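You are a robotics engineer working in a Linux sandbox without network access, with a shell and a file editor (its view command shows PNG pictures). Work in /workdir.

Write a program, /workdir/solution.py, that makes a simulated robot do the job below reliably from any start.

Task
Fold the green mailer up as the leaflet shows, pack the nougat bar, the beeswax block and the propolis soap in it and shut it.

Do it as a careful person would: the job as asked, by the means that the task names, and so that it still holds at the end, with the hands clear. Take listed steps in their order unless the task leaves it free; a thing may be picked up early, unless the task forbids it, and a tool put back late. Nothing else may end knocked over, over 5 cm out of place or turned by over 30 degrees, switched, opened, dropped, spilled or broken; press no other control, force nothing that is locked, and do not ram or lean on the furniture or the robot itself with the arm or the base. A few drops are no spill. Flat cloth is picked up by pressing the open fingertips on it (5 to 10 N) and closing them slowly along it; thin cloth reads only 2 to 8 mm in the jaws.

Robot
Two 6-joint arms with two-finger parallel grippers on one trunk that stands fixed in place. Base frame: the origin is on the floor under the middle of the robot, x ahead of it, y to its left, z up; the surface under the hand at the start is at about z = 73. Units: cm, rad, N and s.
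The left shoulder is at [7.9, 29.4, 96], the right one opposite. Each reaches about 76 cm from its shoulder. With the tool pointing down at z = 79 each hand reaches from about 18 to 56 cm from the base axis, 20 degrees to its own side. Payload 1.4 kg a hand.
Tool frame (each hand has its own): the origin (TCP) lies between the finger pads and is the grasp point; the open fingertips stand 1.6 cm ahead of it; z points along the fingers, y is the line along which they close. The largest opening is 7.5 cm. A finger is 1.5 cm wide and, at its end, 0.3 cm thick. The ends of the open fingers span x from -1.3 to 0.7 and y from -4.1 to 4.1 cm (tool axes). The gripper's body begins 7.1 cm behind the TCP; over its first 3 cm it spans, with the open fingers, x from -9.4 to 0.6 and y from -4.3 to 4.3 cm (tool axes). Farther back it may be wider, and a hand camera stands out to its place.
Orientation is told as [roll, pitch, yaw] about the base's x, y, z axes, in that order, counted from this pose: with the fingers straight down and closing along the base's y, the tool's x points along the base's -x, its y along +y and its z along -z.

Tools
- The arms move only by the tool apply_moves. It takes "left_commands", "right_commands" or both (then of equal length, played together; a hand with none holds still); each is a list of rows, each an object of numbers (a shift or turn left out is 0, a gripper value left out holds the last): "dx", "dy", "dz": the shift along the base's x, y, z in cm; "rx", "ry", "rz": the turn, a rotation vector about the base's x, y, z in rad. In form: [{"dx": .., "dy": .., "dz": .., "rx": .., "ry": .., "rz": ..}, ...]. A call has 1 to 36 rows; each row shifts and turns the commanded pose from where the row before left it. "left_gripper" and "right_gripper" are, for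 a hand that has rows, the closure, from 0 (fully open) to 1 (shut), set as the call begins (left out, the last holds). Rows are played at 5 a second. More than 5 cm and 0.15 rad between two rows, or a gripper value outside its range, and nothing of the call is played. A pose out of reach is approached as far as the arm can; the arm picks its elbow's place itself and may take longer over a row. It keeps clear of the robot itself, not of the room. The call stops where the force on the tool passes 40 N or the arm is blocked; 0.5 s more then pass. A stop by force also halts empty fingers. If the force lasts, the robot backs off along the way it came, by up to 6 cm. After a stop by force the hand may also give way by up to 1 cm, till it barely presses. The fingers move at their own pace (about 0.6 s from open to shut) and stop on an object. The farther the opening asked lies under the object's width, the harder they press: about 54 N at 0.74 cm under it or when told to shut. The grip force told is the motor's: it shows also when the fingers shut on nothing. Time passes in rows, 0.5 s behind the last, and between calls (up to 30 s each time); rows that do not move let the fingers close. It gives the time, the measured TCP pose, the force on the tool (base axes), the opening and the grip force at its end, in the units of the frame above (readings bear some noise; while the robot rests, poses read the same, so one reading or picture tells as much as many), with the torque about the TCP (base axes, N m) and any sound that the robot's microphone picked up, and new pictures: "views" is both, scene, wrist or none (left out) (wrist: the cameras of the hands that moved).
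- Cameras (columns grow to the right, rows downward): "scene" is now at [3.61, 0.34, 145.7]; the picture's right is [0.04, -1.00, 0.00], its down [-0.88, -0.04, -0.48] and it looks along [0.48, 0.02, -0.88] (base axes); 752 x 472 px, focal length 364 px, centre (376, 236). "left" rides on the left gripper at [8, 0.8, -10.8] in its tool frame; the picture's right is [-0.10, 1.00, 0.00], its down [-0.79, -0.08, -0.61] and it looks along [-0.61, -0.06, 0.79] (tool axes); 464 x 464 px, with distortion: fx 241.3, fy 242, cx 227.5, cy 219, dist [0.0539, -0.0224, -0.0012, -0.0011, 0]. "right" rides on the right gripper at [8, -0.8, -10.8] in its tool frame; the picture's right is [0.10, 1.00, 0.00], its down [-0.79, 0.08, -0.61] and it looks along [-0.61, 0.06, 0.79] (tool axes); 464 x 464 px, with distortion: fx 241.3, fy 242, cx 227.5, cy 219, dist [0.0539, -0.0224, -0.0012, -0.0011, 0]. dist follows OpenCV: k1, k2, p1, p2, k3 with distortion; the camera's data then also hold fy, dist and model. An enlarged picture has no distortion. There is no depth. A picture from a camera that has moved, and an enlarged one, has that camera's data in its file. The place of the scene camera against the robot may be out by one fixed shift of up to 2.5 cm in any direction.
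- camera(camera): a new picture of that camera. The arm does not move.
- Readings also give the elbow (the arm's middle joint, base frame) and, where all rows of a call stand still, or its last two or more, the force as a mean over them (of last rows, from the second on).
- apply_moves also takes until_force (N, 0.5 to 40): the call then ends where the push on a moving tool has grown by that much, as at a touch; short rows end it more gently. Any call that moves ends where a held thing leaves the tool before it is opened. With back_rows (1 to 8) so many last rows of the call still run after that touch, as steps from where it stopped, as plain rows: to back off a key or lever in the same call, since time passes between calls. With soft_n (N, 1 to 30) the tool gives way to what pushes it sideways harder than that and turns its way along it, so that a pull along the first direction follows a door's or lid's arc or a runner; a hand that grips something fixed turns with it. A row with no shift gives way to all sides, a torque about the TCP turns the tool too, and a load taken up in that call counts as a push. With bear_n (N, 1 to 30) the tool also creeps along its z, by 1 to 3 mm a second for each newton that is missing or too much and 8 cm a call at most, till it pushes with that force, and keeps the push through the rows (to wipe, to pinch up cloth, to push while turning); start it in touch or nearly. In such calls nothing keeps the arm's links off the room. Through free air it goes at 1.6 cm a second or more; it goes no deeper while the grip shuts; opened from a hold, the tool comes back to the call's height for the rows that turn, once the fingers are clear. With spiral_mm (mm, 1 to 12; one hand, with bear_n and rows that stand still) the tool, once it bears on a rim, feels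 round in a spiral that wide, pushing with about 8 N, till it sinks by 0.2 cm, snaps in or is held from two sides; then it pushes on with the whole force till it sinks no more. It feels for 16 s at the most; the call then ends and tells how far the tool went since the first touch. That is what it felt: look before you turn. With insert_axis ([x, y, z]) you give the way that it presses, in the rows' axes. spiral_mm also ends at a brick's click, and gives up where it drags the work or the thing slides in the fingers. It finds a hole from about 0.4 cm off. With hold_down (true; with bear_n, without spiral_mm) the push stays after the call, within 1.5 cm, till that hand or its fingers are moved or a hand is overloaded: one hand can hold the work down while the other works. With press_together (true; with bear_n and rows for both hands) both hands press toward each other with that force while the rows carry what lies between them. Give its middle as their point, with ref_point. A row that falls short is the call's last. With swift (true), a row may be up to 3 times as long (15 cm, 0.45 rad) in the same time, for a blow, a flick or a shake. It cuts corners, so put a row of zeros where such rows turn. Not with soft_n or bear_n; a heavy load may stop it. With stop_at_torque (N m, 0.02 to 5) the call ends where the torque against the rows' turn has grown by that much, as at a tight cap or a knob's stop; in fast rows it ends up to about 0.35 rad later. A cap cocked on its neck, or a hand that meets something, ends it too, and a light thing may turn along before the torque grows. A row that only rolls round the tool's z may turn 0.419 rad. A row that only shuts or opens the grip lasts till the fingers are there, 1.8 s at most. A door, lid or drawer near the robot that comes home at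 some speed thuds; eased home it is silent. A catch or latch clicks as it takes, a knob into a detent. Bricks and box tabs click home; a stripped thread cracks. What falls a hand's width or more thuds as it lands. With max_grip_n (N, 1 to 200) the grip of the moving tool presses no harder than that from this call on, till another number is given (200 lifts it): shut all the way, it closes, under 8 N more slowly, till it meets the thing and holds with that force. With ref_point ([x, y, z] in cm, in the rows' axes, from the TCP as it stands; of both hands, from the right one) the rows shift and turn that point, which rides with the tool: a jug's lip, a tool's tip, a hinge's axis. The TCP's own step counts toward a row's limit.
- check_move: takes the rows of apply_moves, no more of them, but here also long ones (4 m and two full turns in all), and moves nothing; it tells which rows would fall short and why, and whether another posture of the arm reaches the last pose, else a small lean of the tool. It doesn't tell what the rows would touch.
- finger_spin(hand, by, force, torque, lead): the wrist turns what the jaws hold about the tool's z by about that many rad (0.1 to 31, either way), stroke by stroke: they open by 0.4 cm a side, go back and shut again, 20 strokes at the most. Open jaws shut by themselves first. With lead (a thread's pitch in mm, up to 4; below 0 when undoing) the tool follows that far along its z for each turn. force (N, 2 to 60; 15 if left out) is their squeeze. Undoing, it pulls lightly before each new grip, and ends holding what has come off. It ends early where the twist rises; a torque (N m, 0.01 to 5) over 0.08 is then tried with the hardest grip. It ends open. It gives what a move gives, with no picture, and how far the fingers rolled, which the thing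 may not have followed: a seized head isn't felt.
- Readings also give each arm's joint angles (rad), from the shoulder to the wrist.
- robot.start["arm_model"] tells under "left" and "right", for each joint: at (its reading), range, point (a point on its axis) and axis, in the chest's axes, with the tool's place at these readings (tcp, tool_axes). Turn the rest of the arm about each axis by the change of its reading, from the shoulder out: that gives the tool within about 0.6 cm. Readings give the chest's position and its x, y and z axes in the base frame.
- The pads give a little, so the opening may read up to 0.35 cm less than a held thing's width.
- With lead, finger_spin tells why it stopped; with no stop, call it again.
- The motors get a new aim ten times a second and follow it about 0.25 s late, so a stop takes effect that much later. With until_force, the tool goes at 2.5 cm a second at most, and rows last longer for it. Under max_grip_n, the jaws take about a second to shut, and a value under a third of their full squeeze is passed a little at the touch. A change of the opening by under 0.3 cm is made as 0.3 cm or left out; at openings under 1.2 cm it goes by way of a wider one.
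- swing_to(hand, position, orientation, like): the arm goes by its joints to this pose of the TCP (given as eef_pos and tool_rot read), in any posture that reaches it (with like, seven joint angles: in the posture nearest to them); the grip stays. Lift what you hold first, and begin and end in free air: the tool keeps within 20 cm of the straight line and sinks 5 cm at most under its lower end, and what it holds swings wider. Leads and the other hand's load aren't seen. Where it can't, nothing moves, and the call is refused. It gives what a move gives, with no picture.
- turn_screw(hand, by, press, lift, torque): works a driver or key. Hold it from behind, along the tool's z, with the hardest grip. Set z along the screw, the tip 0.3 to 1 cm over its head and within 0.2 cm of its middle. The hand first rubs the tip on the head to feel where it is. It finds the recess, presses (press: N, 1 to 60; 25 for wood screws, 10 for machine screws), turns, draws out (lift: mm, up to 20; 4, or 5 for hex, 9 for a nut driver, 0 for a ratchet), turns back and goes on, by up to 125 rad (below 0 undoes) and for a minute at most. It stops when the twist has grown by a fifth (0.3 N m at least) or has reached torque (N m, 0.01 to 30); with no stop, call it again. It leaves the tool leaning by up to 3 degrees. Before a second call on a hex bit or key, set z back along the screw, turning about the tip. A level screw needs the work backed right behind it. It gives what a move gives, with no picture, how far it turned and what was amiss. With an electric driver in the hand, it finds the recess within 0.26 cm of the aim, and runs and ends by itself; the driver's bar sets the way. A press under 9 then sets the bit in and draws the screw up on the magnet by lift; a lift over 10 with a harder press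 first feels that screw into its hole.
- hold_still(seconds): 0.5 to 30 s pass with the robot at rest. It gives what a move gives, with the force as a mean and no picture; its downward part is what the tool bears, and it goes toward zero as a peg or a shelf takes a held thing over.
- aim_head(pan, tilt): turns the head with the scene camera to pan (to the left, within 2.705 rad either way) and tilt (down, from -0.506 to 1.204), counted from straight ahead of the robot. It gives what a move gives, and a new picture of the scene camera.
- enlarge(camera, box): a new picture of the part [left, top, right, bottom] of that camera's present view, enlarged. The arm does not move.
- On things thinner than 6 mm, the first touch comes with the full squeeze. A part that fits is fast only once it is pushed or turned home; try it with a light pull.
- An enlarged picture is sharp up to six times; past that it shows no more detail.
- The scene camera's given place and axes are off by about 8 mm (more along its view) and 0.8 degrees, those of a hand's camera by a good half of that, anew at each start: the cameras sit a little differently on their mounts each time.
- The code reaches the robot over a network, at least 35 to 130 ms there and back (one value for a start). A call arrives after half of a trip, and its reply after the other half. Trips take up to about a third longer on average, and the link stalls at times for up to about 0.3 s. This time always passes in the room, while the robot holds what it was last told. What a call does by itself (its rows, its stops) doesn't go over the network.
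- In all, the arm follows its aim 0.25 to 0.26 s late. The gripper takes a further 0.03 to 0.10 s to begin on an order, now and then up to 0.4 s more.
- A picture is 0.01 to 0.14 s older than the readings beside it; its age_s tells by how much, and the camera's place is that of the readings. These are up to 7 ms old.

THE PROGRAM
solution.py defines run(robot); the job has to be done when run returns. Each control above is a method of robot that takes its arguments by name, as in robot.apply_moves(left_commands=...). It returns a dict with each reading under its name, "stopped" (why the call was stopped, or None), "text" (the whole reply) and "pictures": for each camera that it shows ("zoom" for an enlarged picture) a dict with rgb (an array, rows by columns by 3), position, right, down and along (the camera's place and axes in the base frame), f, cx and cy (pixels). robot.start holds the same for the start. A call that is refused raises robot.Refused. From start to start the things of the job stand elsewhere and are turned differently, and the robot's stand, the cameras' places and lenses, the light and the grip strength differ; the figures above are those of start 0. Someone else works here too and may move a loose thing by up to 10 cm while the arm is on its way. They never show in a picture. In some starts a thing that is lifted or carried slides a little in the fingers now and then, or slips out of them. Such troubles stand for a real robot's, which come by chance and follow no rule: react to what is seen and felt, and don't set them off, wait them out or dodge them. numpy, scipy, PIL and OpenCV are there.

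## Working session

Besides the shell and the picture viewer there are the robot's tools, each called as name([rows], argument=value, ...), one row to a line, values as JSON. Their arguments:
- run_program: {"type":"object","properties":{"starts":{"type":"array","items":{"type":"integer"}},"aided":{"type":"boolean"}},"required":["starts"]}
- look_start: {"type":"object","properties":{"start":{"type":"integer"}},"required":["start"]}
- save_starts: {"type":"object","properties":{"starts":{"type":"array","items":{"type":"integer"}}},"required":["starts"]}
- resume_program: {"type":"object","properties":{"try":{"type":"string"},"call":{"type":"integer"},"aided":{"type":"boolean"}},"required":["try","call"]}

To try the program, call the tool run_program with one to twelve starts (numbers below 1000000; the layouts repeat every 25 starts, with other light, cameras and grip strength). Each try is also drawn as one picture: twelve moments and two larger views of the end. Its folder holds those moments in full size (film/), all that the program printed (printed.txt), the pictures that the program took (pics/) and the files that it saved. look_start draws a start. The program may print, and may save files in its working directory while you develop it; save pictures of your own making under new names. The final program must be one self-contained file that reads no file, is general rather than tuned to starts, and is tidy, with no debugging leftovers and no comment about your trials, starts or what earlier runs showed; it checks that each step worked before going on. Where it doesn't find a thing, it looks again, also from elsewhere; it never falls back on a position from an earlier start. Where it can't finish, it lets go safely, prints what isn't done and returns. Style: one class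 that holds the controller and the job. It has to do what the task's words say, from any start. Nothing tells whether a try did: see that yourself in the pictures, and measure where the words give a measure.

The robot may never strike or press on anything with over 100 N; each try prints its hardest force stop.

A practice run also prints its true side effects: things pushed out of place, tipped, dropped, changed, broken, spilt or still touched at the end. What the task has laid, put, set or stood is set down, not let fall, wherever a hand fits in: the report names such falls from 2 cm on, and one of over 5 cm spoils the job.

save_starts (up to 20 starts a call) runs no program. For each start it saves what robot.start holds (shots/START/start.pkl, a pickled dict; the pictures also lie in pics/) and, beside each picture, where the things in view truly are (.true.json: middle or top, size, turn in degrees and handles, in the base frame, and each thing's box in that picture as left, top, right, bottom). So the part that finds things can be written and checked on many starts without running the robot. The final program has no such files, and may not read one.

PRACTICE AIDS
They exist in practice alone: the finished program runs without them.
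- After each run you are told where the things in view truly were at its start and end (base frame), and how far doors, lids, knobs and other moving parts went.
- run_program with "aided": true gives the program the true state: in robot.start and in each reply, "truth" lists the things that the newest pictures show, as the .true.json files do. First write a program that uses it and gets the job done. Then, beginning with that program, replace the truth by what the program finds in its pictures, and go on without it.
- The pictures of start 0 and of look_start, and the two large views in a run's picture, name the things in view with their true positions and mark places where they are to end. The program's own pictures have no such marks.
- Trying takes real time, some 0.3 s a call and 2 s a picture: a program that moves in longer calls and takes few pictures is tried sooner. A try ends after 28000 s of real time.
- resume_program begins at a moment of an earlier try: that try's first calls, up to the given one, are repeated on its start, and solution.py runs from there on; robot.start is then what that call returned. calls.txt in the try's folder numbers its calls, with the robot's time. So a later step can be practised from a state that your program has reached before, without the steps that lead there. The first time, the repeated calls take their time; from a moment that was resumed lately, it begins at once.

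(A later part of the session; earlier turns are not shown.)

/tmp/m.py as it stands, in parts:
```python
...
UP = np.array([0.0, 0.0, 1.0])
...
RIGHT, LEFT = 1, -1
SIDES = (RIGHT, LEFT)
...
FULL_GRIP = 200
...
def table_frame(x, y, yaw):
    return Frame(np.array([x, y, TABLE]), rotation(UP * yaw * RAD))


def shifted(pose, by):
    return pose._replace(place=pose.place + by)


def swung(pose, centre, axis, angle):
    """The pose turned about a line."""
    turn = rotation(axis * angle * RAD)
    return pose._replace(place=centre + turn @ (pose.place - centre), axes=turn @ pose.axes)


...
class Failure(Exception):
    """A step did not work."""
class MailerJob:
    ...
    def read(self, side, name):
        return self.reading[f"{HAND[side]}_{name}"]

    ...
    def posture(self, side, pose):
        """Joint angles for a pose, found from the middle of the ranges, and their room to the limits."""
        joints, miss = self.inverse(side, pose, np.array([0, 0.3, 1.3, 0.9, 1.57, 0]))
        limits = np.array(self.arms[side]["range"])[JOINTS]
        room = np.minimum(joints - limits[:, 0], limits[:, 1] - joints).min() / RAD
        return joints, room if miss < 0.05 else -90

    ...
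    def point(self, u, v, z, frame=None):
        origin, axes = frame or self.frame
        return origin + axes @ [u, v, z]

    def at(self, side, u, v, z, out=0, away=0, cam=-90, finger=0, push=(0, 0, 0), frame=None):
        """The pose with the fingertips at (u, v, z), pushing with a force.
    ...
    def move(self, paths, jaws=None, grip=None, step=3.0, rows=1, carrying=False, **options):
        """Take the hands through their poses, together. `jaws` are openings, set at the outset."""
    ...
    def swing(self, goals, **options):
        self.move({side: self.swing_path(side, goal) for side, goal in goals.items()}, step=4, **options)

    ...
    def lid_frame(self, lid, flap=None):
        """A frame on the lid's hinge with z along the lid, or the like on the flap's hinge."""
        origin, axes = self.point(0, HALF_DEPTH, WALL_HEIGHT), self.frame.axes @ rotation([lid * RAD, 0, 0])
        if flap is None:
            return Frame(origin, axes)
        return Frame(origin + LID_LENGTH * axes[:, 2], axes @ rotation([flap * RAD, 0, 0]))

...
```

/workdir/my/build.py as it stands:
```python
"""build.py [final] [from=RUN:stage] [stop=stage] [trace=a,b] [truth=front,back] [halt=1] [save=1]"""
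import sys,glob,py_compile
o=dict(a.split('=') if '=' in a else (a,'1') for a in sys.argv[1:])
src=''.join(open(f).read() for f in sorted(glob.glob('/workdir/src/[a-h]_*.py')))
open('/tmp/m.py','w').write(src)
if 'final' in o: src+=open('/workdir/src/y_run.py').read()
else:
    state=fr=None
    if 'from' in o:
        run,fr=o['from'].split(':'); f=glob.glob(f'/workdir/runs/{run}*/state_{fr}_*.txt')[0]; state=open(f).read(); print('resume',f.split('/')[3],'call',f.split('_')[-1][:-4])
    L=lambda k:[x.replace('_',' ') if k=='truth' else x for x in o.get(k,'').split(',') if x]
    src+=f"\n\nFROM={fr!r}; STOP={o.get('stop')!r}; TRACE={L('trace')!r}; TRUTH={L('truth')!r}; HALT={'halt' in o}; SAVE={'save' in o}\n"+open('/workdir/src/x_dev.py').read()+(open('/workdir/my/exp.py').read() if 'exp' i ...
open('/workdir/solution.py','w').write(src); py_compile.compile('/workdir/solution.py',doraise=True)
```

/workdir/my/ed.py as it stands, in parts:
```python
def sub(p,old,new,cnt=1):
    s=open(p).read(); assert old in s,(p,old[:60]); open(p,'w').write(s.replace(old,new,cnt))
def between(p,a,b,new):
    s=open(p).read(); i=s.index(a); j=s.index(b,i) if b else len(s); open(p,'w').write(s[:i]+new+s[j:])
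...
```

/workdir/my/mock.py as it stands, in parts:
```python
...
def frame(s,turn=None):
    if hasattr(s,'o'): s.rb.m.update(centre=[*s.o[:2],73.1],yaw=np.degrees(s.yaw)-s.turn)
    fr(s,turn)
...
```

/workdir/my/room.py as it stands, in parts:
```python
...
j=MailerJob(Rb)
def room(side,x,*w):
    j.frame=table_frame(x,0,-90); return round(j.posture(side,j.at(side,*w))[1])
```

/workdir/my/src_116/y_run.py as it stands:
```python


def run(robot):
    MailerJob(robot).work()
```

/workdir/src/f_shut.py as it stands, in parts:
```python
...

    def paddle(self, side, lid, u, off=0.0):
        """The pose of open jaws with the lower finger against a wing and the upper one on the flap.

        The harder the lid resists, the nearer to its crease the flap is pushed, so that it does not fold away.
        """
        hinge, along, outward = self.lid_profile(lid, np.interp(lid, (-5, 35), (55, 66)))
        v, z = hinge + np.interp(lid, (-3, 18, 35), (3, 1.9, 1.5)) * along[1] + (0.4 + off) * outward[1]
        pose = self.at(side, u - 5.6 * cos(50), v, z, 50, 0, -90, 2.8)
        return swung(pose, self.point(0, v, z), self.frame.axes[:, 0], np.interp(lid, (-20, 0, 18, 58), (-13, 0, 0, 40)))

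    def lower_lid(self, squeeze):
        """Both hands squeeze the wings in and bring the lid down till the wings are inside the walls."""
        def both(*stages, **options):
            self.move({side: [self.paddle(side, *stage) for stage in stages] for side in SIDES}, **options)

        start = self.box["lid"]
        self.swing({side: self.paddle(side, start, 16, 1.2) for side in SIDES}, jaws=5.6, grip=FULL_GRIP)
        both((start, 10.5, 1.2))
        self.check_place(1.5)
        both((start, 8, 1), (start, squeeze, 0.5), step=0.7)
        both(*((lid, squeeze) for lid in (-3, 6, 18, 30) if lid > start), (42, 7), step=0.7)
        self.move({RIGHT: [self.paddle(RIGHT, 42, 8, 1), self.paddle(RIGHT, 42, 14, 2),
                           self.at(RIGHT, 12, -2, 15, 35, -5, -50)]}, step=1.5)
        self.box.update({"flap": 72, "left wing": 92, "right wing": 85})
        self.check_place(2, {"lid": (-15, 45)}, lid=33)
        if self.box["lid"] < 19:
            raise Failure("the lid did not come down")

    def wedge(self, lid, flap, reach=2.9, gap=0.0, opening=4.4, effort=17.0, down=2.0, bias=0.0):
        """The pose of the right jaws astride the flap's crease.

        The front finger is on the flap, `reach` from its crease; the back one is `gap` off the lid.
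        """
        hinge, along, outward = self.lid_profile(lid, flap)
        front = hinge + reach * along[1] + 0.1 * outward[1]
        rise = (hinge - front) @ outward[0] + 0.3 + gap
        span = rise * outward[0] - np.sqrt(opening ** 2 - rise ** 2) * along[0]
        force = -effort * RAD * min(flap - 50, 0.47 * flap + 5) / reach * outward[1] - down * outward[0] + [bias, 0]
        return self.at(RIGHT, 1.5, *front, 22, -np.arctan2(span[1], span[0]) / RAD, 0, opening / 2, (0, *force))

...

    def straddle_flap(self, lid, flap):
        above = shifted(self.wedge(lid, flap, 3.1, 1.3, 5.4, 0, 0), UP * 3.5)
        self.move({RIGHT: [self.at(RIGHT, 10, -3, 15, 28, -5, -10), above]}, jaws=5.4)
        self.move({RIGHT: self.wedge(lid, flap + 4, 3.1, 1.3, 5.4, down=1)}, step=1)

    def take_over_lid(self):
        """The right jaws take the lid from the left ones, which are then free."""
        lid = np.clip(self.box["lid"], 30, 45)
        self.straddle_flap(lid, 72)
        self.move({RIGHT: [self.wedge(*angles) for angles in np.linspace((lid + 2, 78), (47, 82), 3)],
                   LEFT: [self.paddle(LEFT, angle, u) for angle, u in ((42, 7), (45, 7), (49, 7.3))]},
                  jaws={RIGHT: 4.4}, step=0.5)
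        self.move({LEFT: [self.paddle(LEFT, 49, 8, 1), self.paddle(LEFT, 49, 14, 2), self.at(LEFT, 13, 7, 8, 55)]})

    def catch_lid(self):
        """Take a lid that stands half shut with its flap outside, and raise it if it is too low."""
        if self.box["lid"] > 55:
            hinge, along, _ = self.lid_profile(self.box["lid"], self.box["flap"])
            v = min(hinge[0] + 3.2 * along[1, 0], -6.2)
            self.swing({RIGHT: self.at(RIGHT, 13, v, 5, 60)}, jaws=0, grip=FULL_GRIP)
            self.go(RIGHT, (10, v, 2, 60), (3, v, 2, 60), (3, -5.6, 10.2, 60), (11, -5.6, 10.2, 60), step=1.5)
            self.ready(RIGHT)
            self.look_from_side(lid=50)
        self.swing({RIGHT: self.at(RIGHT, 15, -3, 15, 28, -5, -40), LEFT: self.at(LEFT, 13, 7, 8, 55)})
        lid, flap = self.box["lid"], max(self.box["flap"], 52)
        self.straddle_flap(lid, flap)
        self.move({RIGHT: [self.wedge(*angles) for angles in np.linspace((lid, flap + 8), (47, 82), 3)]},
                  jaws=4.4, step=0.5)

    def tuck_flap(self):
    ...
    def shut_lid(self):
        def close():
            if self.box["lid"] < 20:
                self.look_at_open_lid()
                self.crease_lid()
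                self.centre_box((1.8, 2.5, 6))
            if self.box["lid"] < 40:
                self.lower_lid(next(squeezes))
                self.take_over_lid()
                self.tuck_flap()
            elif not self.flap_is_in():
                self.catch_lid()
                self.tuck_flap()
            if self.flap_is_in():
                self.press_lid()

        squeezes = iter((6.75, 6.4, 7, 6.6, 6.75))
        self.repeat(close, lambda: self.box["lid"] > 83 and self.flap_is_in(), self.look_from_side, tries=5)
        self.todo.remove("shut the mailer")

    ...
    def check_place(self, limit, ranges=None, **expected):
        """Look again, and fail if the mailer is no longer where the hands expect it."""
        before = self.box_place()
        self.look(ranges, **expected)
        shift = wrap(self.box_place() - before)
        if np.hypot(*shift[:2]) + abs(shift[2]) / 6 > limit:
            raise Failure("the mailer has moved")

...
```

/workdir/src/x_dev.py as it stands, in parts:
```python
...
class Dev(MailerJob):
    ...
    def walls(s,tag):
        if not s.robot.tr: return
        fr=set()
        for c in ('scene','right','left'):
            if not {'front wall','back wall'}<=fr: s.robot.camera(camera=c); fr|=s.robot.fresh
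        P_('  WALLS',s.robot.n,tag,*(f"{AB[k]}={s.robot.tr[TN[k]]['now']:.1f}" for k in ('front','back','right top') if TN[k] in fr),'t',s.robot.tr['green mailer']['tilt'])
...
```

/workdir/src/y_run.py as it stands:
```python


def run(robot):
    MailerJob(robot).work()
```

```bash
cd /workdir && grep -E "^ G" runs/147_start113/log.txt | cut -c1-110 | head -24; sed -n '/def solve_errors/,/def calibrate/p' src/c_vision.py; sed -n '/def view(/,/def project/p' src/c_vision.py
```

```text
 G26 locate_good:868 nou [29.2,44.6,52.0]  d[1.1,0.3,-1.0] 
 G27 locate_good:868 bee [26.1,29.4,128.0]  d[1.0,0.2,-2.0] 
 G28 locate_good:868 pro [32.6,-4.1,11.0]  d[0.8,-0.1,2.0] 
 G32 approach:932 bee [26.0,29.2,129.0]  d[0.9,0.0,-1.0] 
 G44 approach:932 pro [32.5,-4.0,8.0]  d[0.8,-0.0,-1.0] 
 G339 locate_good:868 nou [29.1,44.6,52.0]  d[1.0,0.3,-1.0] 
 G342 approach:932 nou [28.9,44.5,52.0]  d[0.8,0.2,-1.0] 
 G357 in_box:1512 nou [42.7,-0.8,88.0]  d[1.0,-0.2,0.0] 
 G358 locate_good:868 bee [40.1,36.9,165.0]  d[1.2,0.1,-1.0] 
 G361 approach:932 bee [39.8,36.8,165.0]  d[0.9,-0.0,-1.0] 
 G372 in_box:1512 bee [39.1,3.4,85.0]  d[1.2,-0.1,-2.0] 
 G373 locate_good:868 pro [39.9,-36.8,13.0]  d[0.4,-0.4,-2.0] 
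 G376 approach:932 pro [39.7,-36.8,14.0]  d[0.2,-0.5,-1.0] 
 G387 in_box:1512 pro [38.8,-3.1,88.0]  d[1.2,-0.2,0.0] 
    def solve_errors(self):
        """Fit the arms' and cameras' errors and the blank's places to all sightings."""
        arm_spread = [0.06] * 6 + [0.8] * 3 + [0.35] * 3 + [0.008] * 3
        spread = np.array(2 * arm_spread + [1.2] * 3 + [0.012] * 3)
        first_places = np.ravel([place for place, _ in self.sightings])

        def misses(values):
            errors = {RIGHT: values[:15], LEFT: values[15:30]}
            parts = []
            for place, (_, sightings) in zip(values[36:].reshape(-1, 3), self.sightings):
                origin, axes = table_frame(*place)
                for camera, given, seen_place, seen_axes, weights in sightings:
                    if camera == "scene":
                        pose = self.scene_camera(given, values[30:36])
                    else:
                        pose = self.hand_camera(camera, given, errors[camera])
                    parts.append(weights @ np.r_[pose[0] - origin - axes @ seen_place,
                                                 rotation_vector(pose[1] @ (axes @ seen_axes).T)])
            heights = []
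            for side, joints in self.touches:
                place, axes, _ = self.forward(side, joints + errors[side][:6])
                heights.append((place + errors[side][6:9] + axes @ [0.15, 0, FINGERTIP])[2] - TABLE - 0.08)
            return np.r_[np.concatenate(parts), np.divide(heights, 0.06), values[:36] / spread]

        start = np.r_[self.arm_error[RIGHT], self.arm_error[LEFT], self.scene_error, first_places]
        scale = np.r_[spread, np.ones(len(first_places))]
        values = least_squares(misses, start, x_scale=scale, max_nfev=6).x
        values = least_squares(misses, values, x_scale=scale, loss="soft_l1", f_scale=3, max_nfev=8).x
        self.arm_error = {RIGHT: values[:15], LEFT: values[15:30]}
        self.scene_error = values[30:36]
        self.box.update(zip(PLACE, values[-3:]))
        self.update_frame()
        self.overview = self.overview._replace(
            **dict(zip(("place", "axes"), self.scene_camera(self.scene_given, self.scene_error))))
        for side in SIDES:
            self.aim[side] = self.true_pose(side)

    def calibrate(self, stations):
    def view(self, picture, place, axes):
        """A picture with its colours taken relative to the wood's, and its camera's pose."""
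        rgb = cv2.GaussianBlur(picture["rgb"].astype(np.float32), (0, 0), 0.7) + 6
        colour = np.dstack([np.log(rgb[..., 1] / rgb[..., 0]), np.log(rgb[..., 2] / rgb[..., 1]),
                            np.log(rgb.mean(2))])
        woody = (colour[..., 0] < -0.25) & (colour[..., 1] < -0.3)
        colour -= np.median(colour[woody], 0) if woody.mean() > 0.05 else np.float32([-0.4, -0.56, 4.6])
        lens = {key: value for key, value in picture.items() if key in ("f", "fy", "cx", "cy", "dist")}
        return View(place, axes, lens, colour, colour[..., 0] / CARD_COLOUR)

    @staticmethod
    def given_pose(picture):
        axes = squared_up([picture["right"], picture["down"], picture["along"]])
        return np.array(picture["position"], float), axes

    def scene_camera(self, given, error):
        return given[0] + error[:3], rotation(error[3:]) @ given[1]

    def hand_camera(self, side, given, error):
        """The true pose of a hand's camera from the joint readings and its given place on the tool."""
        joints, mount, mount_axes = given
        place, axes, _ = self.forward(side, joints + error[:6])
        return place + error[6:9] + axes @ (mount + error[9:12]), axes @ rotation(error[12:]) @ mount_axes

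    def scene_view(self, top_left=None, bottom_right=None):
        """The head camera's picture, or an enlargement that holds a part of it."""
        if top_left is None:
            picture = self.robot.camera(camera="scene")["pictures"]["scene"]
        else:
            size = np.array(self.overview.green.shape[::-1])
            half = size / 2 * min(1, ((bottom_right - top_left) / size).max())
            middle = np.clip((top_left + bottom_right) / 2, half, size - half)
            box = [int(edge) for edge in (*(middle - half), *(middle + half))]
            picture = self.robot.enlarge(camera="scene", box=box)["pictures"]["zoom"]
        self.scene_given = self.given_pose(picture)
        view = self.view(picture, *self.scene_camera(self.scene_given, self.scene_error))
        if top_left is None:
            self.overview = view
        return view

    def hand_view(self, side):
        """A hand camera's picture, and the readings that its pose follows from."""
        picture = self.robot.camera(camera=HAND[side])["pictures"][HAND[side]]
        tool, (place, axes) = self.read_pose(side), self.given_pose(picture)
        given = self.joints(side), tool.axes.T @ (place - tool.place), tool.axes.T @ axes
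        return self.view(picture, *self.hand_camera(side, given, self.arm_error[side])), given

    @staticmethod
    def project(view, points):
```

```bash
cd /workdir && python my/build.py from=147_start113:shut_lid trace=lower_lid,take_over_lid,straddle_flap,tuck_flap truth=lid,flap,right_wing,left_wing halt
```

```text
resume 147_start113 call 415
```

resume_program(try="147_start113", call=415, aided=true)

```text
start 113: the program ran to its end; ended at 713 s after 95 calls; force stops 0; side effects: none; picture: runs/148_start113/film.png
truly, at the start (base frame, cm): green mailer middle [43.2, 10.4, 73.1], turned -35.0 degrees; nougat bar middle [28.1, 44.3, 73.8], turned 53.0 degrees; green mailer inside top [43.4, 10.7, 73.3], turned -35.0 degrees; beeswax block middle [25.1, 29.2, 73.8], turned -50.0 degrees; propolis soap middle [31.7, -4.0, 73.9], turned -171.0 degrees; green mailer left front ear middle [31.1, 10.4, 73.1], turned to -0.0 degrees (shut 90.0, open 0.0); green mailer front wall middle [39.2, 4.6, 73.1], turned to 0.0 degrees (shut 90.0, open 0.0); green mailer left inner wall middle [29.9, 19.6, 73.1], turned to 0.0 degrees (shut 90.0, open 0.0); green mailer left back ear middle [39.0, 21.7, 73.1], turned to 0.0 degrees (shut 90.0, open 0.0); green mailer left lid wing middle [43.9, 27.0, 73.1], turned to 0.0 degrees (shut 90.0, open 0.0); green mailer left wall top middle [32.1, 18.1, 73.1], turned to -0.0 degrees (shut 90.0, open 0.0); green mailer left outer wall middle [34.4, 16.5, 73.1], turned to -0.0 degrees (shut 90.0, open 0.0); green mailer right front ear middle [47.5, -1.0, 73.1], turned to -0.0 degrees (shut 90.0, open 0.0); green mailer right outer wall middle [52.0, 4.3, 73.1], turned to -0.0 degrees (shut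 90.0, open 0.0); green mailer back wall middle [47.2, 16.2, 73.1], turned to -0.0 degrees (shut 90.0, open 0.0); green mailer lid middle [51.2, 21.9, 73.1], turned to -0.0 degrees (shut 90.0, open 0.0)
truly, at the end (base frame, cm): green mailer middle [37.5, 0.4, 73.1], turned -89.0 degrees; nougat bar middle [40.5, -0.2, 74.1], turned -89.0 degrees; green mailer inside top [37.9, 0.4, 73.3], turned -89.0 degrees; beeswax block middle [36.8, 3.9, 74.1], turned -91.0 degrees; propolis soap middle [36.7, -3.0, 74.2], turned -89.0 degrees; green mailer left lid wing middle [39.8, 8.2, 82.2], turned to 69.0 degrees (shut 90.0, open 0.0); green mailer left wall top middle [37.4, 8.4, 77.9], turned to 94.1 degrees (shut 90.0, open 0.0); green mailer left inner wall middle [37.4, 8.0, 75.6], turned to 85.1 degrees (shut 90.0, open 0.0); green mailer tuck flap middle [38.8, 0.4, 87.1], turned to 74.1 degrees (shut 90.0, open 0.0); green mailer left outer wall middle [37.4, 8.8, 75.6], turned to 89.4 degrees (shut 90.0, open 0.0); green mailer lid middle [41.5, 0.4, 82.4], turned to 7.7 degrees (shut 90.0, open 0.0); green mailer right lid wing middle [39.9, -7.3, 82.2], turned to 71.9 degrees (shut 90.0, open 0.0); green mailer front wall middle [32.9, 0.4, 75.5], turned to 90.7 degrees (shut 90.0, open 0.0); green mailer right wall top middle [37.6, -7.6, 77.9], turned to 94.8 degrees (shut 90.0, open 0.0); green mailer back wall middle [42.1, 0.5, 75.6], turned to 90.4 degrees (shut 90.0, open 0.0); green mailer right outer wall middle [37.6, -7.9, 75.6], turned to 89.4 degrees (shut 90.0, open 0.0)
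truly, parts that move: green mailer left front ear turns from 90 (shut) to 0 (open) degrees: -0 at the start, -13.3 to 143.9 on the way, 89.4 at the end; green mailer front wall turns from 90 (shut) to 0 (open) degrees: 0 at the start, 0 to 141.9 on the way, 90.7 at the end; green mailer left inner wall turns from 90 (shut) to 0 (open) degrees: 0 at the start, 0 to 110.3 on the way, 85.1 at the end; green mailer left back ear turns from 90 (shut) to 0 (open) degrees: 0 at the start, -11 to 132.1 on the way, 89.4 at the end; green mailer left lid wing turns from 90 (shut) to 0 (open) degrees: 0 at the start, -1.1 to 133.4 on the way, 69 at the end; green mailer left wall top turns from 90 (shut) to 0 (open) degrees: -0 at the start, -0 to 99.5 on the way, 94.1 at the end; green mailer left outer wall turns from 90 (shut) to 0 (open) degrees: -0 at the start, -0 to 90.6 on the way, 89.4 at the end; green mailer right front ear turns from 90 (shut) to 0 (open) degrees: -0 at the start, -13.3 to 143.6 on the way, 89.4 at the end
going on: the mailer is not to be seen
going on: the mailer is not to be seen
trying again: the lid did not come down
```

```bash
cd /workdir && cut -c1-190 runs/148_start113/log.txt | head -50
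```

```text
== shut_lid call 415 t 0
 L416 close:1762 [39.5,-0.0,-93.5] 0.83 d[0.8,-0.1,-0.5] L=-9 T=54 Lw=66/66 Rw=69/68
  420 lower_lid:1667 r[14.1,4.9,15.3] e[-0.1,0.0,0.4] F[-1,-5,-1] w5.6 l[13.9,4.9,15.2] e[-0.3,0.0,0.3] F[-2,-6,0] w5.6 T=50 Rw=68 Lw=66
  422 lower_lid:1668 r[8.7,4.8,15.3] e[-0.0,0.0,0.4] F[1,2,-1] w5.6 l[8.5,5.1,15.0] e[-0.2,0.3,0.1] F[1,2,0] w5.6 L=-12 T=50 Rw=68 Lw=66
 L423 lower_lid:1669 [39.4,-0.0,-93.5] 0.82 d[0.7,-0.1,-0.5]
  425 lower_lid:1670 r[5.1,4.3,14.6] e[0.2,-0.1,0.2] F[3,1,1] w5.7 l[4.9,4.6,14.5] e[-0.0,0.3,0.2] F[4,2,1] w5.6 L=-12 T=51 Rw=100 Lw=97
  427 lower_lid:1671 r[5.1,-2.1,9.9] e[-0.1,-0.0,0.4] F[2,1,2] w5.7 l[4.8,-1.7,10.0] e[-0.4,0.3,0.5] F[-1,3,0] w5.6 L=26 T=80 Rw=98 Lw=96
  429 lower_lid:1672 r[11.8,-2.0,15.4] e[-0.2,-0.0,0.4] F[1,-2,-1] w5.6 L=26 T=80 Rw=72 Lw=95
 L432 lower_lid:1675 [39.5,-0.3,-93.9] 0.69 d[0.8,-0.3,-0.9] L=26/26 T(72/80) Rw(85/72)
  434 straddle_flap:1697 r[1.5,-0.2,16.0] e[-0.0,-0.0,0.5] F[3,-5,-2] w5.6 L=26 T=80 Rw=72 Lw=95
  436 straddle_flap:1698 r[1.6,-0.2,12.1] e[0.1,-0.0,0.2] F[0,0,1] w5.6 L=26 T=80 Rw=72 Lw=95
  438 take_over_lid:1704 r[1.3,-0.5,10.1] e[-0.2,1.4,0.7] F[-1,4,5] w4.4 l[5.3,-2.3,8.9] e[-0.2,0.2,0.2] F[1,0,-1] w5.6 L=27 T=109 Rw=70 Lw=90
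  440 take_over_lid:1707 l[12.7,7.1,8.4] e[-0.4,0.1,0.4] F[-1,-7,1] w5.6 L=27 T=109 Rw=69 Lw=69
  442 tuck_flap:1726 l[-0.7,6.7,4.5] e[-0.2,0.2,0.5] F[1,-5,2] w0.0 L=27 T=108 Rw=69 Lw=69
  444 tuck_flap:1727 l[-0.7,5.5,4.4] e[-0.2,0.2,0.4] F[0,4,-1] w0.0 L=27 T=109 Rw=69 Lw=69
  446 tuck_flap:1735 r[1.3,-0.7,10.1] e[-0.2,1.2,0.6] F[3,0,2] w4.4 l[-0.7,5.4,4.4] e[-0.3,0.1,0.4] F[0,-2,1] w0.0 L=26 T=109 Rw=69 Lw=69
  STOP 447 tuck_flap:1735 stopped in row 1 (right hand): the held thing left the tool; the commanded pose is now the measured one []
  449 tuck_flap:1735 r[1.3,-0.4,9.0] e[-0.2,1.2,0.4] F[2,0,8] w4.4 l[-0.5,5.2,4.1] e[-0.0,-0.0,0.1] F[0,1,1] w0.0 L=27 T=116 Rw=69 Lw=69
  451 tuck_flap:1735 r[1.2,-0.2,8.4] e[-0.3,1.1,0.4] F[2,0,8] w4.4 l[-0.5,5.2,4.1] e[-0.0,-0.0,0.1] F[0,1,1] w0.0 L=27 T=121 Rw=69 Lw=69
  STOP 452 tuck_flap:1735 stopped in row 4 (right hand): the held thing left the tool; the commanded pose is now the measured one []
  454 tuck_flap:1735 r[1.3,-1.9,7.3] e[-0.2,-0.6,-0.3] F[2,0,2] w3.6 l[-0.5,5.3,4.1] e[-0.0,0.0,0.1] F[0,-3,1] w0.0 L=10 T=132 Rw=69 Lw=69
  456 tuck_flap:1735 r[1.7,-2.4,7.0] e[0.2,-1.1,-0.5] F[-2,2,1] w3.5 l[-0.5,5.2,4.0] e[-0.0,-0.1,0.0] F[0,2,0] w0.0 L=6 T=126 Rw=69 Lw=69
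  458 tuck_flap:1735 r[1.8,-2.2,6.7] e[0.3,-0.6,-0.4] F[-3,4,-1] w3.5 l[-0.5,5.1,3.9] e[-0.0,-0.1,-0.0] F[0,0,1] w0.0 L=7 T=120 Rw=69 Lw=69
  460 tuck_flap:1735 r[1.8,-2.2,6.3] e[0.3,-0.3,-0.3] F[-2,1,3] w3.5 l[-0.5,4.9,4.0] e[0.0,-0.3,-0.1] F[0,1,0] w0.0 L=9 T=119 Rw=69 Lw=69
  462 tuck_flap:1735 r[1.9,-2.2,6.2] e[0.3,-0.0,0.1] F[1,0,11] w3.5 l[-0.5,5.1,4.0] e[-0.0,-0.2,0.0] F[0,-3,1] w0.0 L=10 T=118 Rw=69 Lw=69
  465 tuck_flap:1735 r[1.8,-1.9,6.0] e[0.3,0.6,0.6] F[2,-2,19] w3.6 l[-0.4,5.4,3.9] e[0.1,0.1,-0.1] F[0,-5,1] w0.0 L=19 T=118 Rw=69 Lw=69
  467 tuck_flap:1741 r[1.8,-2.5,5.5] e[0.2,1.5,1.1] F[5,-1,23] w6.0 l[-0.4,6.4,3.9] e[0.1,-0.1,-0.1] F[0,2,-1] w0.0 L=28 T=92 Rw=68 Lw=69
  469 tuck_flap:1743 r[2.4,-5.2,11.2] e[0.4,-0.6,-0.4] F[-1,2,-2] w6.0 l[14.1,7.0,7.8] e[0.0,0.0,-0.2] F[-1,-4,2] w0.0 L=9 T=74 Rw=68 Lw=69
  471 tuck_flap:1744 r[15.3,-2.9,13.7] e[0.3,-0.8,-0.3] F[-2,-5,0] w6.0 l[20.0,1.9,11.8] e[-0.0,-0.1,-0.2] F[0,-3,0] w0.0 L=8 T=74 Rw=68 Lw=69
 L477 look_from_side:1642 [34.7,-0.1,-84.0] 0.46 d[2.0,0.0,13.0] Lw(92/69) Rw(85/68)
  side d[2.0,0.0,13.0] L=10/8 T=71/74 Lw(92/69) Rw(85/68)
 L480 close:1762 [33.4,-0.2,-97.1] 0.70 d[0.7,-0.1,-0.1] L=8/8 T=76/74 Lw=70/69 Rw=70/68
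  DESYNC 489 carry:1251 right [0.91,2.12]
 L492 carry:1252 [38.3,0.4,-89.6] 0.75 d[0.9,-0.2,-0.6]
  494 lower_lid:1667 r[14.4,1.0,13.8] e[0.3,-0.9,-0.4] F[0,-2,1] w5.6 l[14.4,1.8,14.1] e[0.2,-0.1,-0.0] F[2,3,0] w5.6 L=5 T=72 Rw=68 Lw=69
  496 lower_lid:1668 r[8.8,0.9,13.8] e[0.2,-0.9,-0.4] F[1,-1,1] w5.6 l[8.8,1.7,14.0] e[0.1,-0.1,-0.1] F[0,4,-1] w5.6 L=5 T=72 Rw=68 Lw=69
 L499 lower_lid:1669 [38.3,0.4,-89.6] 0.75 d[0.9,-0.2,-0.6]
  501 lower_lid:1670 r[4.9,0.6,13.1] e[0.3,-0.9,-0.4] F[1,-2,0] w5.6 l[4.9,1.5,13.3] e[0.3,-0.0,-0.2] F[1,-2,1] w5.6 L=5 T=72 Rw=104 Lw=94
  503 lower_lid:1671 r[5.4,-2.9,9.3] e[0.3,-0.8,-0.3] F[0,0,1] w5.6 l[5.3,-2.1,9.5] e[0.1,-0.1,-0.0] F[1,1,1] w5.6 L=8 T=74 Rw=72 Lw=69
  505 lower_lid:1672 r[12.2,-2.9,14.7] e[0.3,-0.8,-0.3] F[1,-5,-1] w5.6 L=8 T=74 Rw=72 Lw=69
 L508 lower_lid:1675 [38.3,0.1,-90.2] 0.74 d[0.8,-0.3,-1.2] L=-6/8 Lw(92/69) Rw(85/72)
 LET GO 508 Failure('the lid did not come down')
d[0.8,-0.3,-1.2] L(-6/8) Lw(92/69) Rw(85/72)
END 509 711.3 1
F=91 B=90 L=8 T=74 Lo=89 Lt=94 Li=85 Lw=69 Ro=89 Rt=95 Rw=72
```

```bash
cd /workdir; for r in 104 108 111 114 115; do grep -E "lower_lid:1675|side d" runs/147_start$r/log.txt | cut -c1-120 | head -2; done; cat my/room.py | head -30
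```

```text
 L524 lower_lid:1675 [39.3,0.0,-90.2] 0.71 d[0.5,0.3,-0.2] L=31/30
  side d[0.5,0.3,-0.4] L=88/86 T=85/93
 L463 lower_lid:1675 [39.7,0.6,-92.3] 0.69 d[-0.5,0.1,0.7] L=31/30
  side d[-0.4,0.2,0.4] L=40/40 T=76/77 Lw(92/85)
 L463 lower_lid:1675 [38.6,0.9,-88.5] 0.79 d[0.5,-0.8,-0.5] L=31/37
  side d[0.5,-0.5,-0.8] L=82/80 T=83/97
 L410 lower_lid:1675 [39.5,-0.6,-91.5] 0.73 d[-0.3,-0.1,-0.5] L=33/34 Lw(92/100)
  side d[-0.3,-0.0,-0.7] L=77/76 T=85/100
 L445 lower_lid:1675 [39.9,-0.1,-88.2] 0.73 d[0.8,-0.8,-1.2] L=32/33
  side d[0.8,-0.7,-0.9] L=86/86 T=84/93
import sys,pickle,glob; sys.path.insert(0,'/tmp'); from m import *
class Rb: start=pickle.load(open(sorted(glob.glob('/workdir/shots/*/start.pkl'))[0],'rb'))
j=MailerJob(Rb)
def room(side,x,*w):
    j.frame=table_frame(x,0,-90); return round(j.posture(side,j.at(side,*w))[1])
```

```bash
cd /workdir && cat > /tmp/t1.py <<'E'
exec(open('my/room.py').read())
def paddle(side,lid,u,off,o,cam,share,h):
    f=j.lid_frame(lid); p=j.at(side,u-3.45,0.8+off,h,o,0,cam,2.6,frame=f)
    c=j.point(side*(u-3.45),0.8+off,h,f)
    return swung(p,c,p.axes[:,1],-side*share*lid*0) if 0 else swung(p,c,p.axes[:,1],share*lid)
for x in (37.5,39.3,41):
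  j.frame=table_frame(x,0,-90)
  for o,cam in ((40,-127),(46,-130)):
    for sh in (0,):
        print(x,o,sh,[[round(j.posture(s,paddle(s,l,u,0,o,cam,sh,7.8))[1]) for s in SIDES] for l,u in ((-15,16),(-15,7),(0,7),(20,7),(35,7),(48,7),(48,14))])
j.frame=table_frame(39.3,0,-90)
for s in SIDES:
    p=paddle(s,0,7,0,40,-127,0,7.8); A=j.frame.axes.T
    for k in (1,-1): print(s,k,np.round(A@(p.place+p.axes@[.15,s*k*2.6,1.8]-j.lid_frame(0).origin),2))
    print(np.round(A@p.axes,2).T.tolist())
E
python /tmp/t1.py
```

```text
37.5 40 0 [[22, 22], [31, 31], [50, 50], [51, 51], [35, 35], [23, 23], [19, 19]]
37.5 46 0 [[24, 24], [37, 37], [44, 44], [50, 50], [35, 35], [25, 25], [22, 22]]
39.3 40 0 [[18, 18], [27, 27], [50, 50], [56, 56], [39, 39], [27, 27], [24, 24]]
39.3 46 0 [[20, 20], [33, 33], [44, 44], [49, 49], [40, 40], [29, 29], [26, 26]]
41 40 0 [[13, 13], [22, 22], [49, 49], [55, 55], [43, 43], [31, 31], [28, 28]]
41 46 0 [[16, 16], [28, 28], [44, 44], [49, 49], [44, 44], [33, 33], [30, 30]]
1 1 [3.55 0.8  7.8 ]
1 -1 [ 7.   -1.8   4.91]
[[-0.38, -0.87, 0.32], [-0.66, 0.5, 0.56], [-0.64, -0.0, -0.77]]
-1 1 [-3.55  0.8   7.8 ]
-1 -1 [-7.   -1.8   4.91]
[[0.38, -0.87, 0.32], [-0.66, -0.5, -0.56], [0.64, 0.0, -0.77]]
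```

```bash
cd /workdir && cp src/f_shut.py /tmp/f_shut_147.py && cat > /tmp/e.py <<'E'
exec(open('my/ed.py').read())
between(F,'    def paddle(','    def wedge(','''    def paddle(self, side, lid, u, off=0.0):
        """The pose of open jaws with one finger against a wing, at u, and the other `off` behind the lid.

        That finger slides down the lid as it pushes, for a level push would shift the box.
        """
        height = np.interp(lid, (-15, 45), (8.4, 7.2))
        return self.at(side, u - 3.45, 0.8 + off, height, 40, 0, -127, 2.6, frame=self.lid_frame(lid))

    def lower_lid(self, squeeze):
        """Both hands squeeze the wings in and bring the lid down till the wings are inside the walls."""
        def both(*stages, **options):
            self.move({side: [self.paddle(side, *stage) for stage in stages] for side in SIDES}, **options)

        start = self.box["lid"]
        self.swing({side: self.paddle(side, start, 15, 1.2) for side in SIDES}, jaws=5.2, grip=FULL_GRIP)
        self.check_place(1.5)
        both((start, 10, 1.2))
        both((start, 8.3, 0.4), (start, squeeze, 0.2), step=0.7)
        both(*((lid, squeeze) for lid in (-3, 8, 20, 32) if lid > start), (47, 7.4), step=0.7)
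        self.move({RIGHT: [self.paddle(RIGHT, 47, 8.5, 1), self.paddle(RIGHT, 40, 14, 2),
                           self.at(RIGHT, 14, -2, 15, 35, -5, -50)]}, step=1.5)
        self.box.update({"left wing": 92, "right wing": 85})
        self.check_place(2, {"lid": (-15, 55)}, lid=44)
        if self.box["lid"] < 30:
            raise Failure("the lid did not come down")

''')
between(F,'    def take_over_lid(','    def catch_lid(','''    def take_over_lid(self):
        """The right jaws take the lid from the left ones, which are then free."""
        self.straddle_flap(max(self.box["lid"], 40), max(self.box["flap"], 52))
        self.move({LEFT: [self.paddle(LEFT, 47, 8.5, 1), self.paddle(LEFT, 40, 14, 2), self.at(LEFT, 13, 7, 8, 55)]})

''')
between(F,'    def straddle_flap(','    def take_over_lid(','''    def straddle_flap(self, lid, flap):
        above = shifted(self.wedge(lid, flap, 3.1, 1.3, 5.4, 0, 0), UP * 3.5)
        self.move({RIGHT: [self.at(RIGHT, 10, -3, 15, 28, -5, -10), above]}, jaws=5.4)
        self.move({RIGHT: self.wedge(lid, flap + 4, 3.1, 1.3, 5.4, down=1)}, step=1)
        self.move({RIGHT: [self.wedge(*angles) for angles in np.linspace((lid, flap + 8), (47, 82), 3)]},
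                  jaws=4.4, step=0.5)

''')
sub(F,'''        lid, flap = self.box["lid"], max(self.box["flap"], 52)
        self.straddle_flap(lid, flap)
        self.move({RIGHT: [self.wedge(*angles) for angles in np.linspace((lid, flap + 8), (47, 82), 3)]},
                  jaws=4.4, step=0.5)
''','''        self.straddle_flap(self.box["lid"], max(self.box["flap"], 52))
''')
sub(F,'iter((6.75, 6.4, 7, 6.6, 6.75))','iter((7.1, 6.8, 7.3, 6.9, 7.1))')
E
python /tmp/e.py; cat my/ed.py; python my/build.py from=147_start113:shut_lid trace=lower_lid,take_over_lid,straddle_flap,tuck_flap truth=lid,flap,right_wing,left_wing halt
```

```text
def sub(p,old,new,cnt=1):
    s=open(p).read(); assert old in s,(p,old[:60]); open(p,'w').write(s.replace(old,new,cnt))
def between(p,a,b,new):
    s=open(p).read(); i=s.index(a); j=s.index(b,i) if b else len(s); open(p,'w').write(s[:i]+new+s[j:])
A,B,C,D,E,F,X=[f'/workdir/src/{n}.py' for n in ('a_head','b_motion','c_vision','d_goods','e_fold','f_shut','x_dev')]
resume 147_start113 call 415
```

resume_program(try="147_start113", call=415, aided=true)

```text
start 113: the program ran to its end; ended at 692 s after 67 calls; force stops 0; side effects: none; picture: runs/149_start113/film.png
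truly, at the start (base frame, cm): green mailer middle [43.2, 10.4, 73.1], turned -35.0 degrees; nougat bar middle [28.1, 44.3, 73.8], turned 53.0 degrees; green mailer inside top [43.4, 10.7, 73.3], turned -35.0 degrees; beeswax block middle [25.1, 29.2, 73.8], turned -50.0 degrees; propolis soap middle [31.7, -4.0, 73.9], turned -171.0 degrees; green mailer left front ear middle [31.1, 10.4, 73.1], turned to -0.0 degrees (shut 90.0, open 0.0); green mailer front wall middle [39.2, 4.6, 73.1], turned to 0.0 degrees (shut 90.0, open 0.0); green mailer left inner wall middle [29.9, 19.6, 73.1], turned to 0.0 degrees (shut 90.0, open 0.0); green mailer left back ear middle [39.0, 21.7, 73.1], turned to 0.0 degrees (shut 90.0, open 0.0); green mailer left lid wing middle [43.9, 27.0, 73.1], turned to 0.0 degrees (shut 90.0, open 0.0); green mailer left wall top middle [32.1, 18.1, 73.1], turned to -0.0 degrees (shut 90.0, open 0.0); green mailer left outer wall middle [34.4, 16.5, 73.1], turned to -0.0 degrees (shut 90.0, open 0.0); green mailer right front ear middle [47.5, -1.0, 73.1], turned to -0.0 degrees (shut 90.0, open 0.0); green mailer right outer wall middle [52.0, 4.3, 73.1], turned to -0.0 degrees (shut 90.0, open 0.0); green mailer back wall middle [47.2, 16.2, 73.1], turned to -0.0 degrees (shut 90.0, open 0.0); green mailer lid middle [51.2, 21.9, 73.1], turned to -0.0 degrees (shut 90.0, open 0.0)
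truly, at the end (base frame, cm): green mailer middle [38.0, -0.2, 73.1], turned -94.0 degrees; green mailer right wall top middle [37.4, -8.2, 77.9], turned to 94.7 degrees (shut 90.0, open 0.0); green mailer left wall top middle [38.5, 7.8, 77.9], turned to 94.1 degrees (shut 90.0, open 0.0); green mailer right outer wall middle [37.4, -8.5, 75.6], turned to 89.4 degrees (shut 90.0, open 0.0); green mailer right lid wing middle [37.5, -7.4, 76.2], turned to 88.5 degrees (shut 90.0, open 0.0); green mailer left outer wall middle [38.6, 8.2, 75.6], turned to 89.4 degrees (shut 90.0, open 0.0); green mailer right front ear middle [34.7, -8.0, 75.4], turned to 89.3 degrees (shut 90.0, open 0.0); green mailer right inner wall middle [37.4, -7.8, 75.6], turned to 84.4 degrees (shut 90.0, open 0.0); green mailer left front ear middle [35.8, 8.0, 75.4], turned to 89.3 degrees (shut 90.0, open 0.0); green mailer left lid wing middle [38.5, 7.1, 76.2], turned to 88.5 degrees (shut 90.0, open 0.0); green mailer left inner wall middle [38.5, 7.5, 75.6], turned to 85.0 degrees (shut 90.0, open 0.0); green mailer lid middle [38.0, -0.2, 77.9], turned to 89.2 degrees (shut 90.0, open 0.0); green mailer tuck flap middle [33.6, 0.1, 75.8], turned to 90.3 degrees (shut 90.0, open 0.0); green mailer back wall middle [42.6, -0.5, 75.6], turned to 91.2 degrees (shut 90.0, open 0.0); green mailer front wall middle [33.3, 0.2, 75.5], turned to 89.3 degrees (shut 90.0, open 0.0); leaflet middle [73.3, 4.3, 86.3], turned -93.0 degrees
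truly, parts that move: green mailer left front ear turns from 90 (shut) to 0 (open) degrees: -0 at the start, -0 to 89.3 on the way, 89.3 at the end; green mailer front wall turns from 90 (shut) to 0 (open) degrees: 0 at the start, 0 to 89.5 on the way, 89.3 at the end; green mailer left inner wall turns from 90 (shut) to 0 (open) degrees: 0 at the start, 0 to 85 on the way, 85 at the end; green mailer left back ear turns from 90 (shut) to 0 (open) degrees: 0 at the start, 0 to 0 on the way, 0 at the end; green mailer left lid wing turns from 90 (shut) to 0 (open) degrees: 0 at the start, 0 to 95.9 on the way, 88.5 at the end; green mailer left wall top turns from 90 (shut) to 0 (open) degrees: -0 at the start, -0 to 94.1 on the way, 94.1 at the end; green mailer left outer wall turns from 90 (shut) to 0 (open) degrees: -0 at the start, -0 to 89.4 on the way, 89.4 at the end; green mailer right front ear turns from 90 (shut) to 0 (open) degrees: -0 at the start, -0 to 89.4 on the way, 89.3 at the end
```

```bash
cd /workdir && cut -c1-170 runs/149_start113/log.txt | head -40
```

```text
== shut_lid call 415 t 0
 L416 close:1755 [39.5,-0.0,-93.4] 0.83 d[0.8,-0.1,-0.4] L=-9/-12 T=55/50 Lw=66/66 Rw=69/68
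  418 lower_lid:1665 r[13.2,6.4,12.0] e[-0.1,-0.1,0.4] F[-1,-6,0] w5.2 l[13.0,6.6,11.9] e[-0.3,0.1,0.3] F[-2,-7,1] w5.2 L=-12 T=50 Rw=68 Lw=66
 L419 lower_lid:1666 [39.4,-0.0,-93.5] 0.82 d[0.7,-0.1,-0.5]
  421 lower_lid:1667 r[8.3,6.4,11.9] e[-0.0,-0.0,0.4] F[1,-4,0] w5.2 l[8.0,6.7,11.9] e[-0.2,0.2,0.3] F[0,-8,1] w5.2 L=-12 T=50 Rw=68 Lw=66
  423 lower_lid:1668 r[5.4,5.4,11.9] e[-0.0,-0.1,0.2] F[1,3,1] w5.2 l[5.2,5.8,11.9] e[-0.2,0.3,0.2] F[2,-1,-1] w5.2 L=-12 T=50 Rw=97 Lw=96
  425 lower_lid:1669 r[5.4,0.3,9.3] e[-0.2,0.2,0.8] F[1,2,3] w5.2 l[5.4,0.6,9.0] e[-0.3,0.5,0.5] F[0,2,3] w5.2 L=38 T=50 Rw=98 Lw=94
  427 lower_lid:1670 r[13.9,-2.0,15.4] e[-0.1,-0.0,0.4] F[1,-5,-1] w5.2 L=37 T=50 Rw=84 Lw=91
 L430 lower_lid:1673 [39.2,-0.2,-93.9] 0.78 d[0.8,-0.2,-0.9] L=32/37
  432 straddle_flap:1695 r[1.4,-1.7,15.6] e[-0.1,-0.1,0.5] F[3,-3,-2] w5.2 L=36 T=50 Rw=84 Lw=87
  434 straddle_flap:1696 r[1.5,-1.9,11.9] e[-0.0,-0.3,0.5] F[1,1,3] w5.2 L=36 T=58 Rw=84 Lw=86
  436 straddle_flap:1697 r[1.6,-2.2,9.7] e[0.0,-0.1,0.3] F[-2,3,2] w4.5 L=44 T=83 Rw=86 Lw=86
  438 take_over_lid:1703 l[12.6,7.2,8.4] e[-0.4,0.2,0.4] F[-2,-5,1] w5.2 L=44 T=83 Rw=87 Lw=86
  440 tuck_flap:1719 l[-1.0,6.8,4.6] e[-0.5,0.3,0.6] F[0,3,-1] w0.0 L=44 T=83 Rw=87 Lw=86
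  442 tuck_flap:1720 l[-0.9,5.5,4.4] e[-0.4,0.2,0.4] F[0,4,-1] w0.0 L=44 T=83 Rw=87 Lw=86
  444 tuck_flap:1728 r[1.6,-2.3,9.7] e[0.1,-0.3,0.2] F[-3,2,3] w4.5 l[-0.9,5.3,4.5] e[-0.4,0.1,0.5] F[0,2,0] w0.0 L=45 T=82 Rw=87 Lw=86
  446 tuck_flap:1728 r[1.7,-1.8,9.1] e[0.2,-0.1,0.3] F[1,-4,3] w4.5 l[-0.9,5.2,4.4] e[-0.4,-0.1,0.4] F[0,6,-2] w0.0 L=45 T=94 Rw=87 Lw=87
  448 tuck_flap:1728 r[1.7,-1.0,8.5] e[0.1,0.3,0.4] F[1,-5,4] w4.5 l[-0.9,5.2,4.3] e[-0.4,-0.1,0.3] F[0,4,1] w0.0 L=46 T=110 Rw=87 Lw=87
  450 tuck_flap:1728 r[1.7,-1.0,8.2] e[0.1,0.2,0.5] F[0,-3,5] w3.7 l[-0.9,5.2,4.3] e[-0.4,-0.1,0.3] F[0,4,0] w0.0 L=48 T=122 Rw=87 Lw=87
  452 tuck_flap:1728 r[1.7,-0.9,7.7] e[0.1,0.3,0.6] F[2,-2,6] w3.7 l[-0.9,5.2,4.3] e[-0.4,-0.1,0.3] F[0,4,0] w0.0 L=51 T=125 Rw=87 Lw=87
  454 tuck_flap:1728 r[1.6,-1.0,7.0] e[0.1,0.5,0.7] F[0,-1,6] w3.7 l[-0.9,5.2,4.4] e[-0.4,-0.0,0.4] F[0,-1,0] w0.0 L=58 T=129 Rw=88 Lw=88
  456 tuck_flap:1728 r[1.6,-1.3,6.5] e[0.1,0.6,0.7] F[1,-1,8] w3.7 l[-0.9,5.3,4.4] e[-0.4,0.0,0.4] F[0,2,0] w0.0 L=64 T=129 Rw=88 Lw=88
  458 tuck_flap:1728 r[1.6,-1.4,6.2] e[0.1,0.7,0.9] F[4,-3,11] w3.8 l[-0.8,5.6,4.4] e[-0.3,0.3,0.4] F[-1,1,0] w0.0 L=66 T=128 Rw=88 Lw=88
  460 tuck_flap:1728 r[1.5,-1.8,6.0] e[-0.0,0.7,1.1] F[2,-1,16] w3.9 l[-0.8,5.4,4.3] e[-0.3,0.2,0.3] F[0,3,-1] w0.0 L=68 T=126 Rw=88 Lw=88
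  462 tuck_flap:1734 r[1.2,-3.5,5.2] e[-0.3,0.5,0.8] F[1,0,5] w6.0 l[-0.9,6.8,4.4] e[-0.4,0.2,0.4] F[0,-4,1] w0.0 L=80 T=98 Rw=88 Lw=88
  464 tuck_flap:1736 r[2.0,-4.5,11.9] e[-0.1,0.1,0.3] F[0,2,-1] w6.0 l[13.7,7.3,8.1] e[-0.3,0.3,0.2] F[-1,-4,1] w0.0 L=80 T=98 Rw=88 Lw=88
  468 tuck_flap:1737 r[14.9,-2.0,14.4] e[-0.1,0.0,0.4] F[0,1,0] w6.0 l[19.6,2.4,12.2] e[-0.4,0.3,0.2] F[1,6,-1] w0.0 L=80 T=98 Rw=88 Lw=88
 L472 look_from_side:1642 [38.7,-0.2,-94.4] 0.98 d[0.7,0.0,-0.4] T(84/98)
  side d[0.7,0.0,-0.4] L=81/80 T=84/98
 L481 look_from_side:1642 [38.7,-0.2,-94.5] 0.98 d[0.7,-0.0,-0.5]
  side d[0.7,-0.0,-0.5] L=87/89 T=84/90
END 481 691.5 0
F=89 B=91 L=89 T=90 Lfe=89 Lo=89 Lt=94 Li=85 Lw=88 Rfe=89 Ro=89 Rt=95 Ri=84 Rw=88
```

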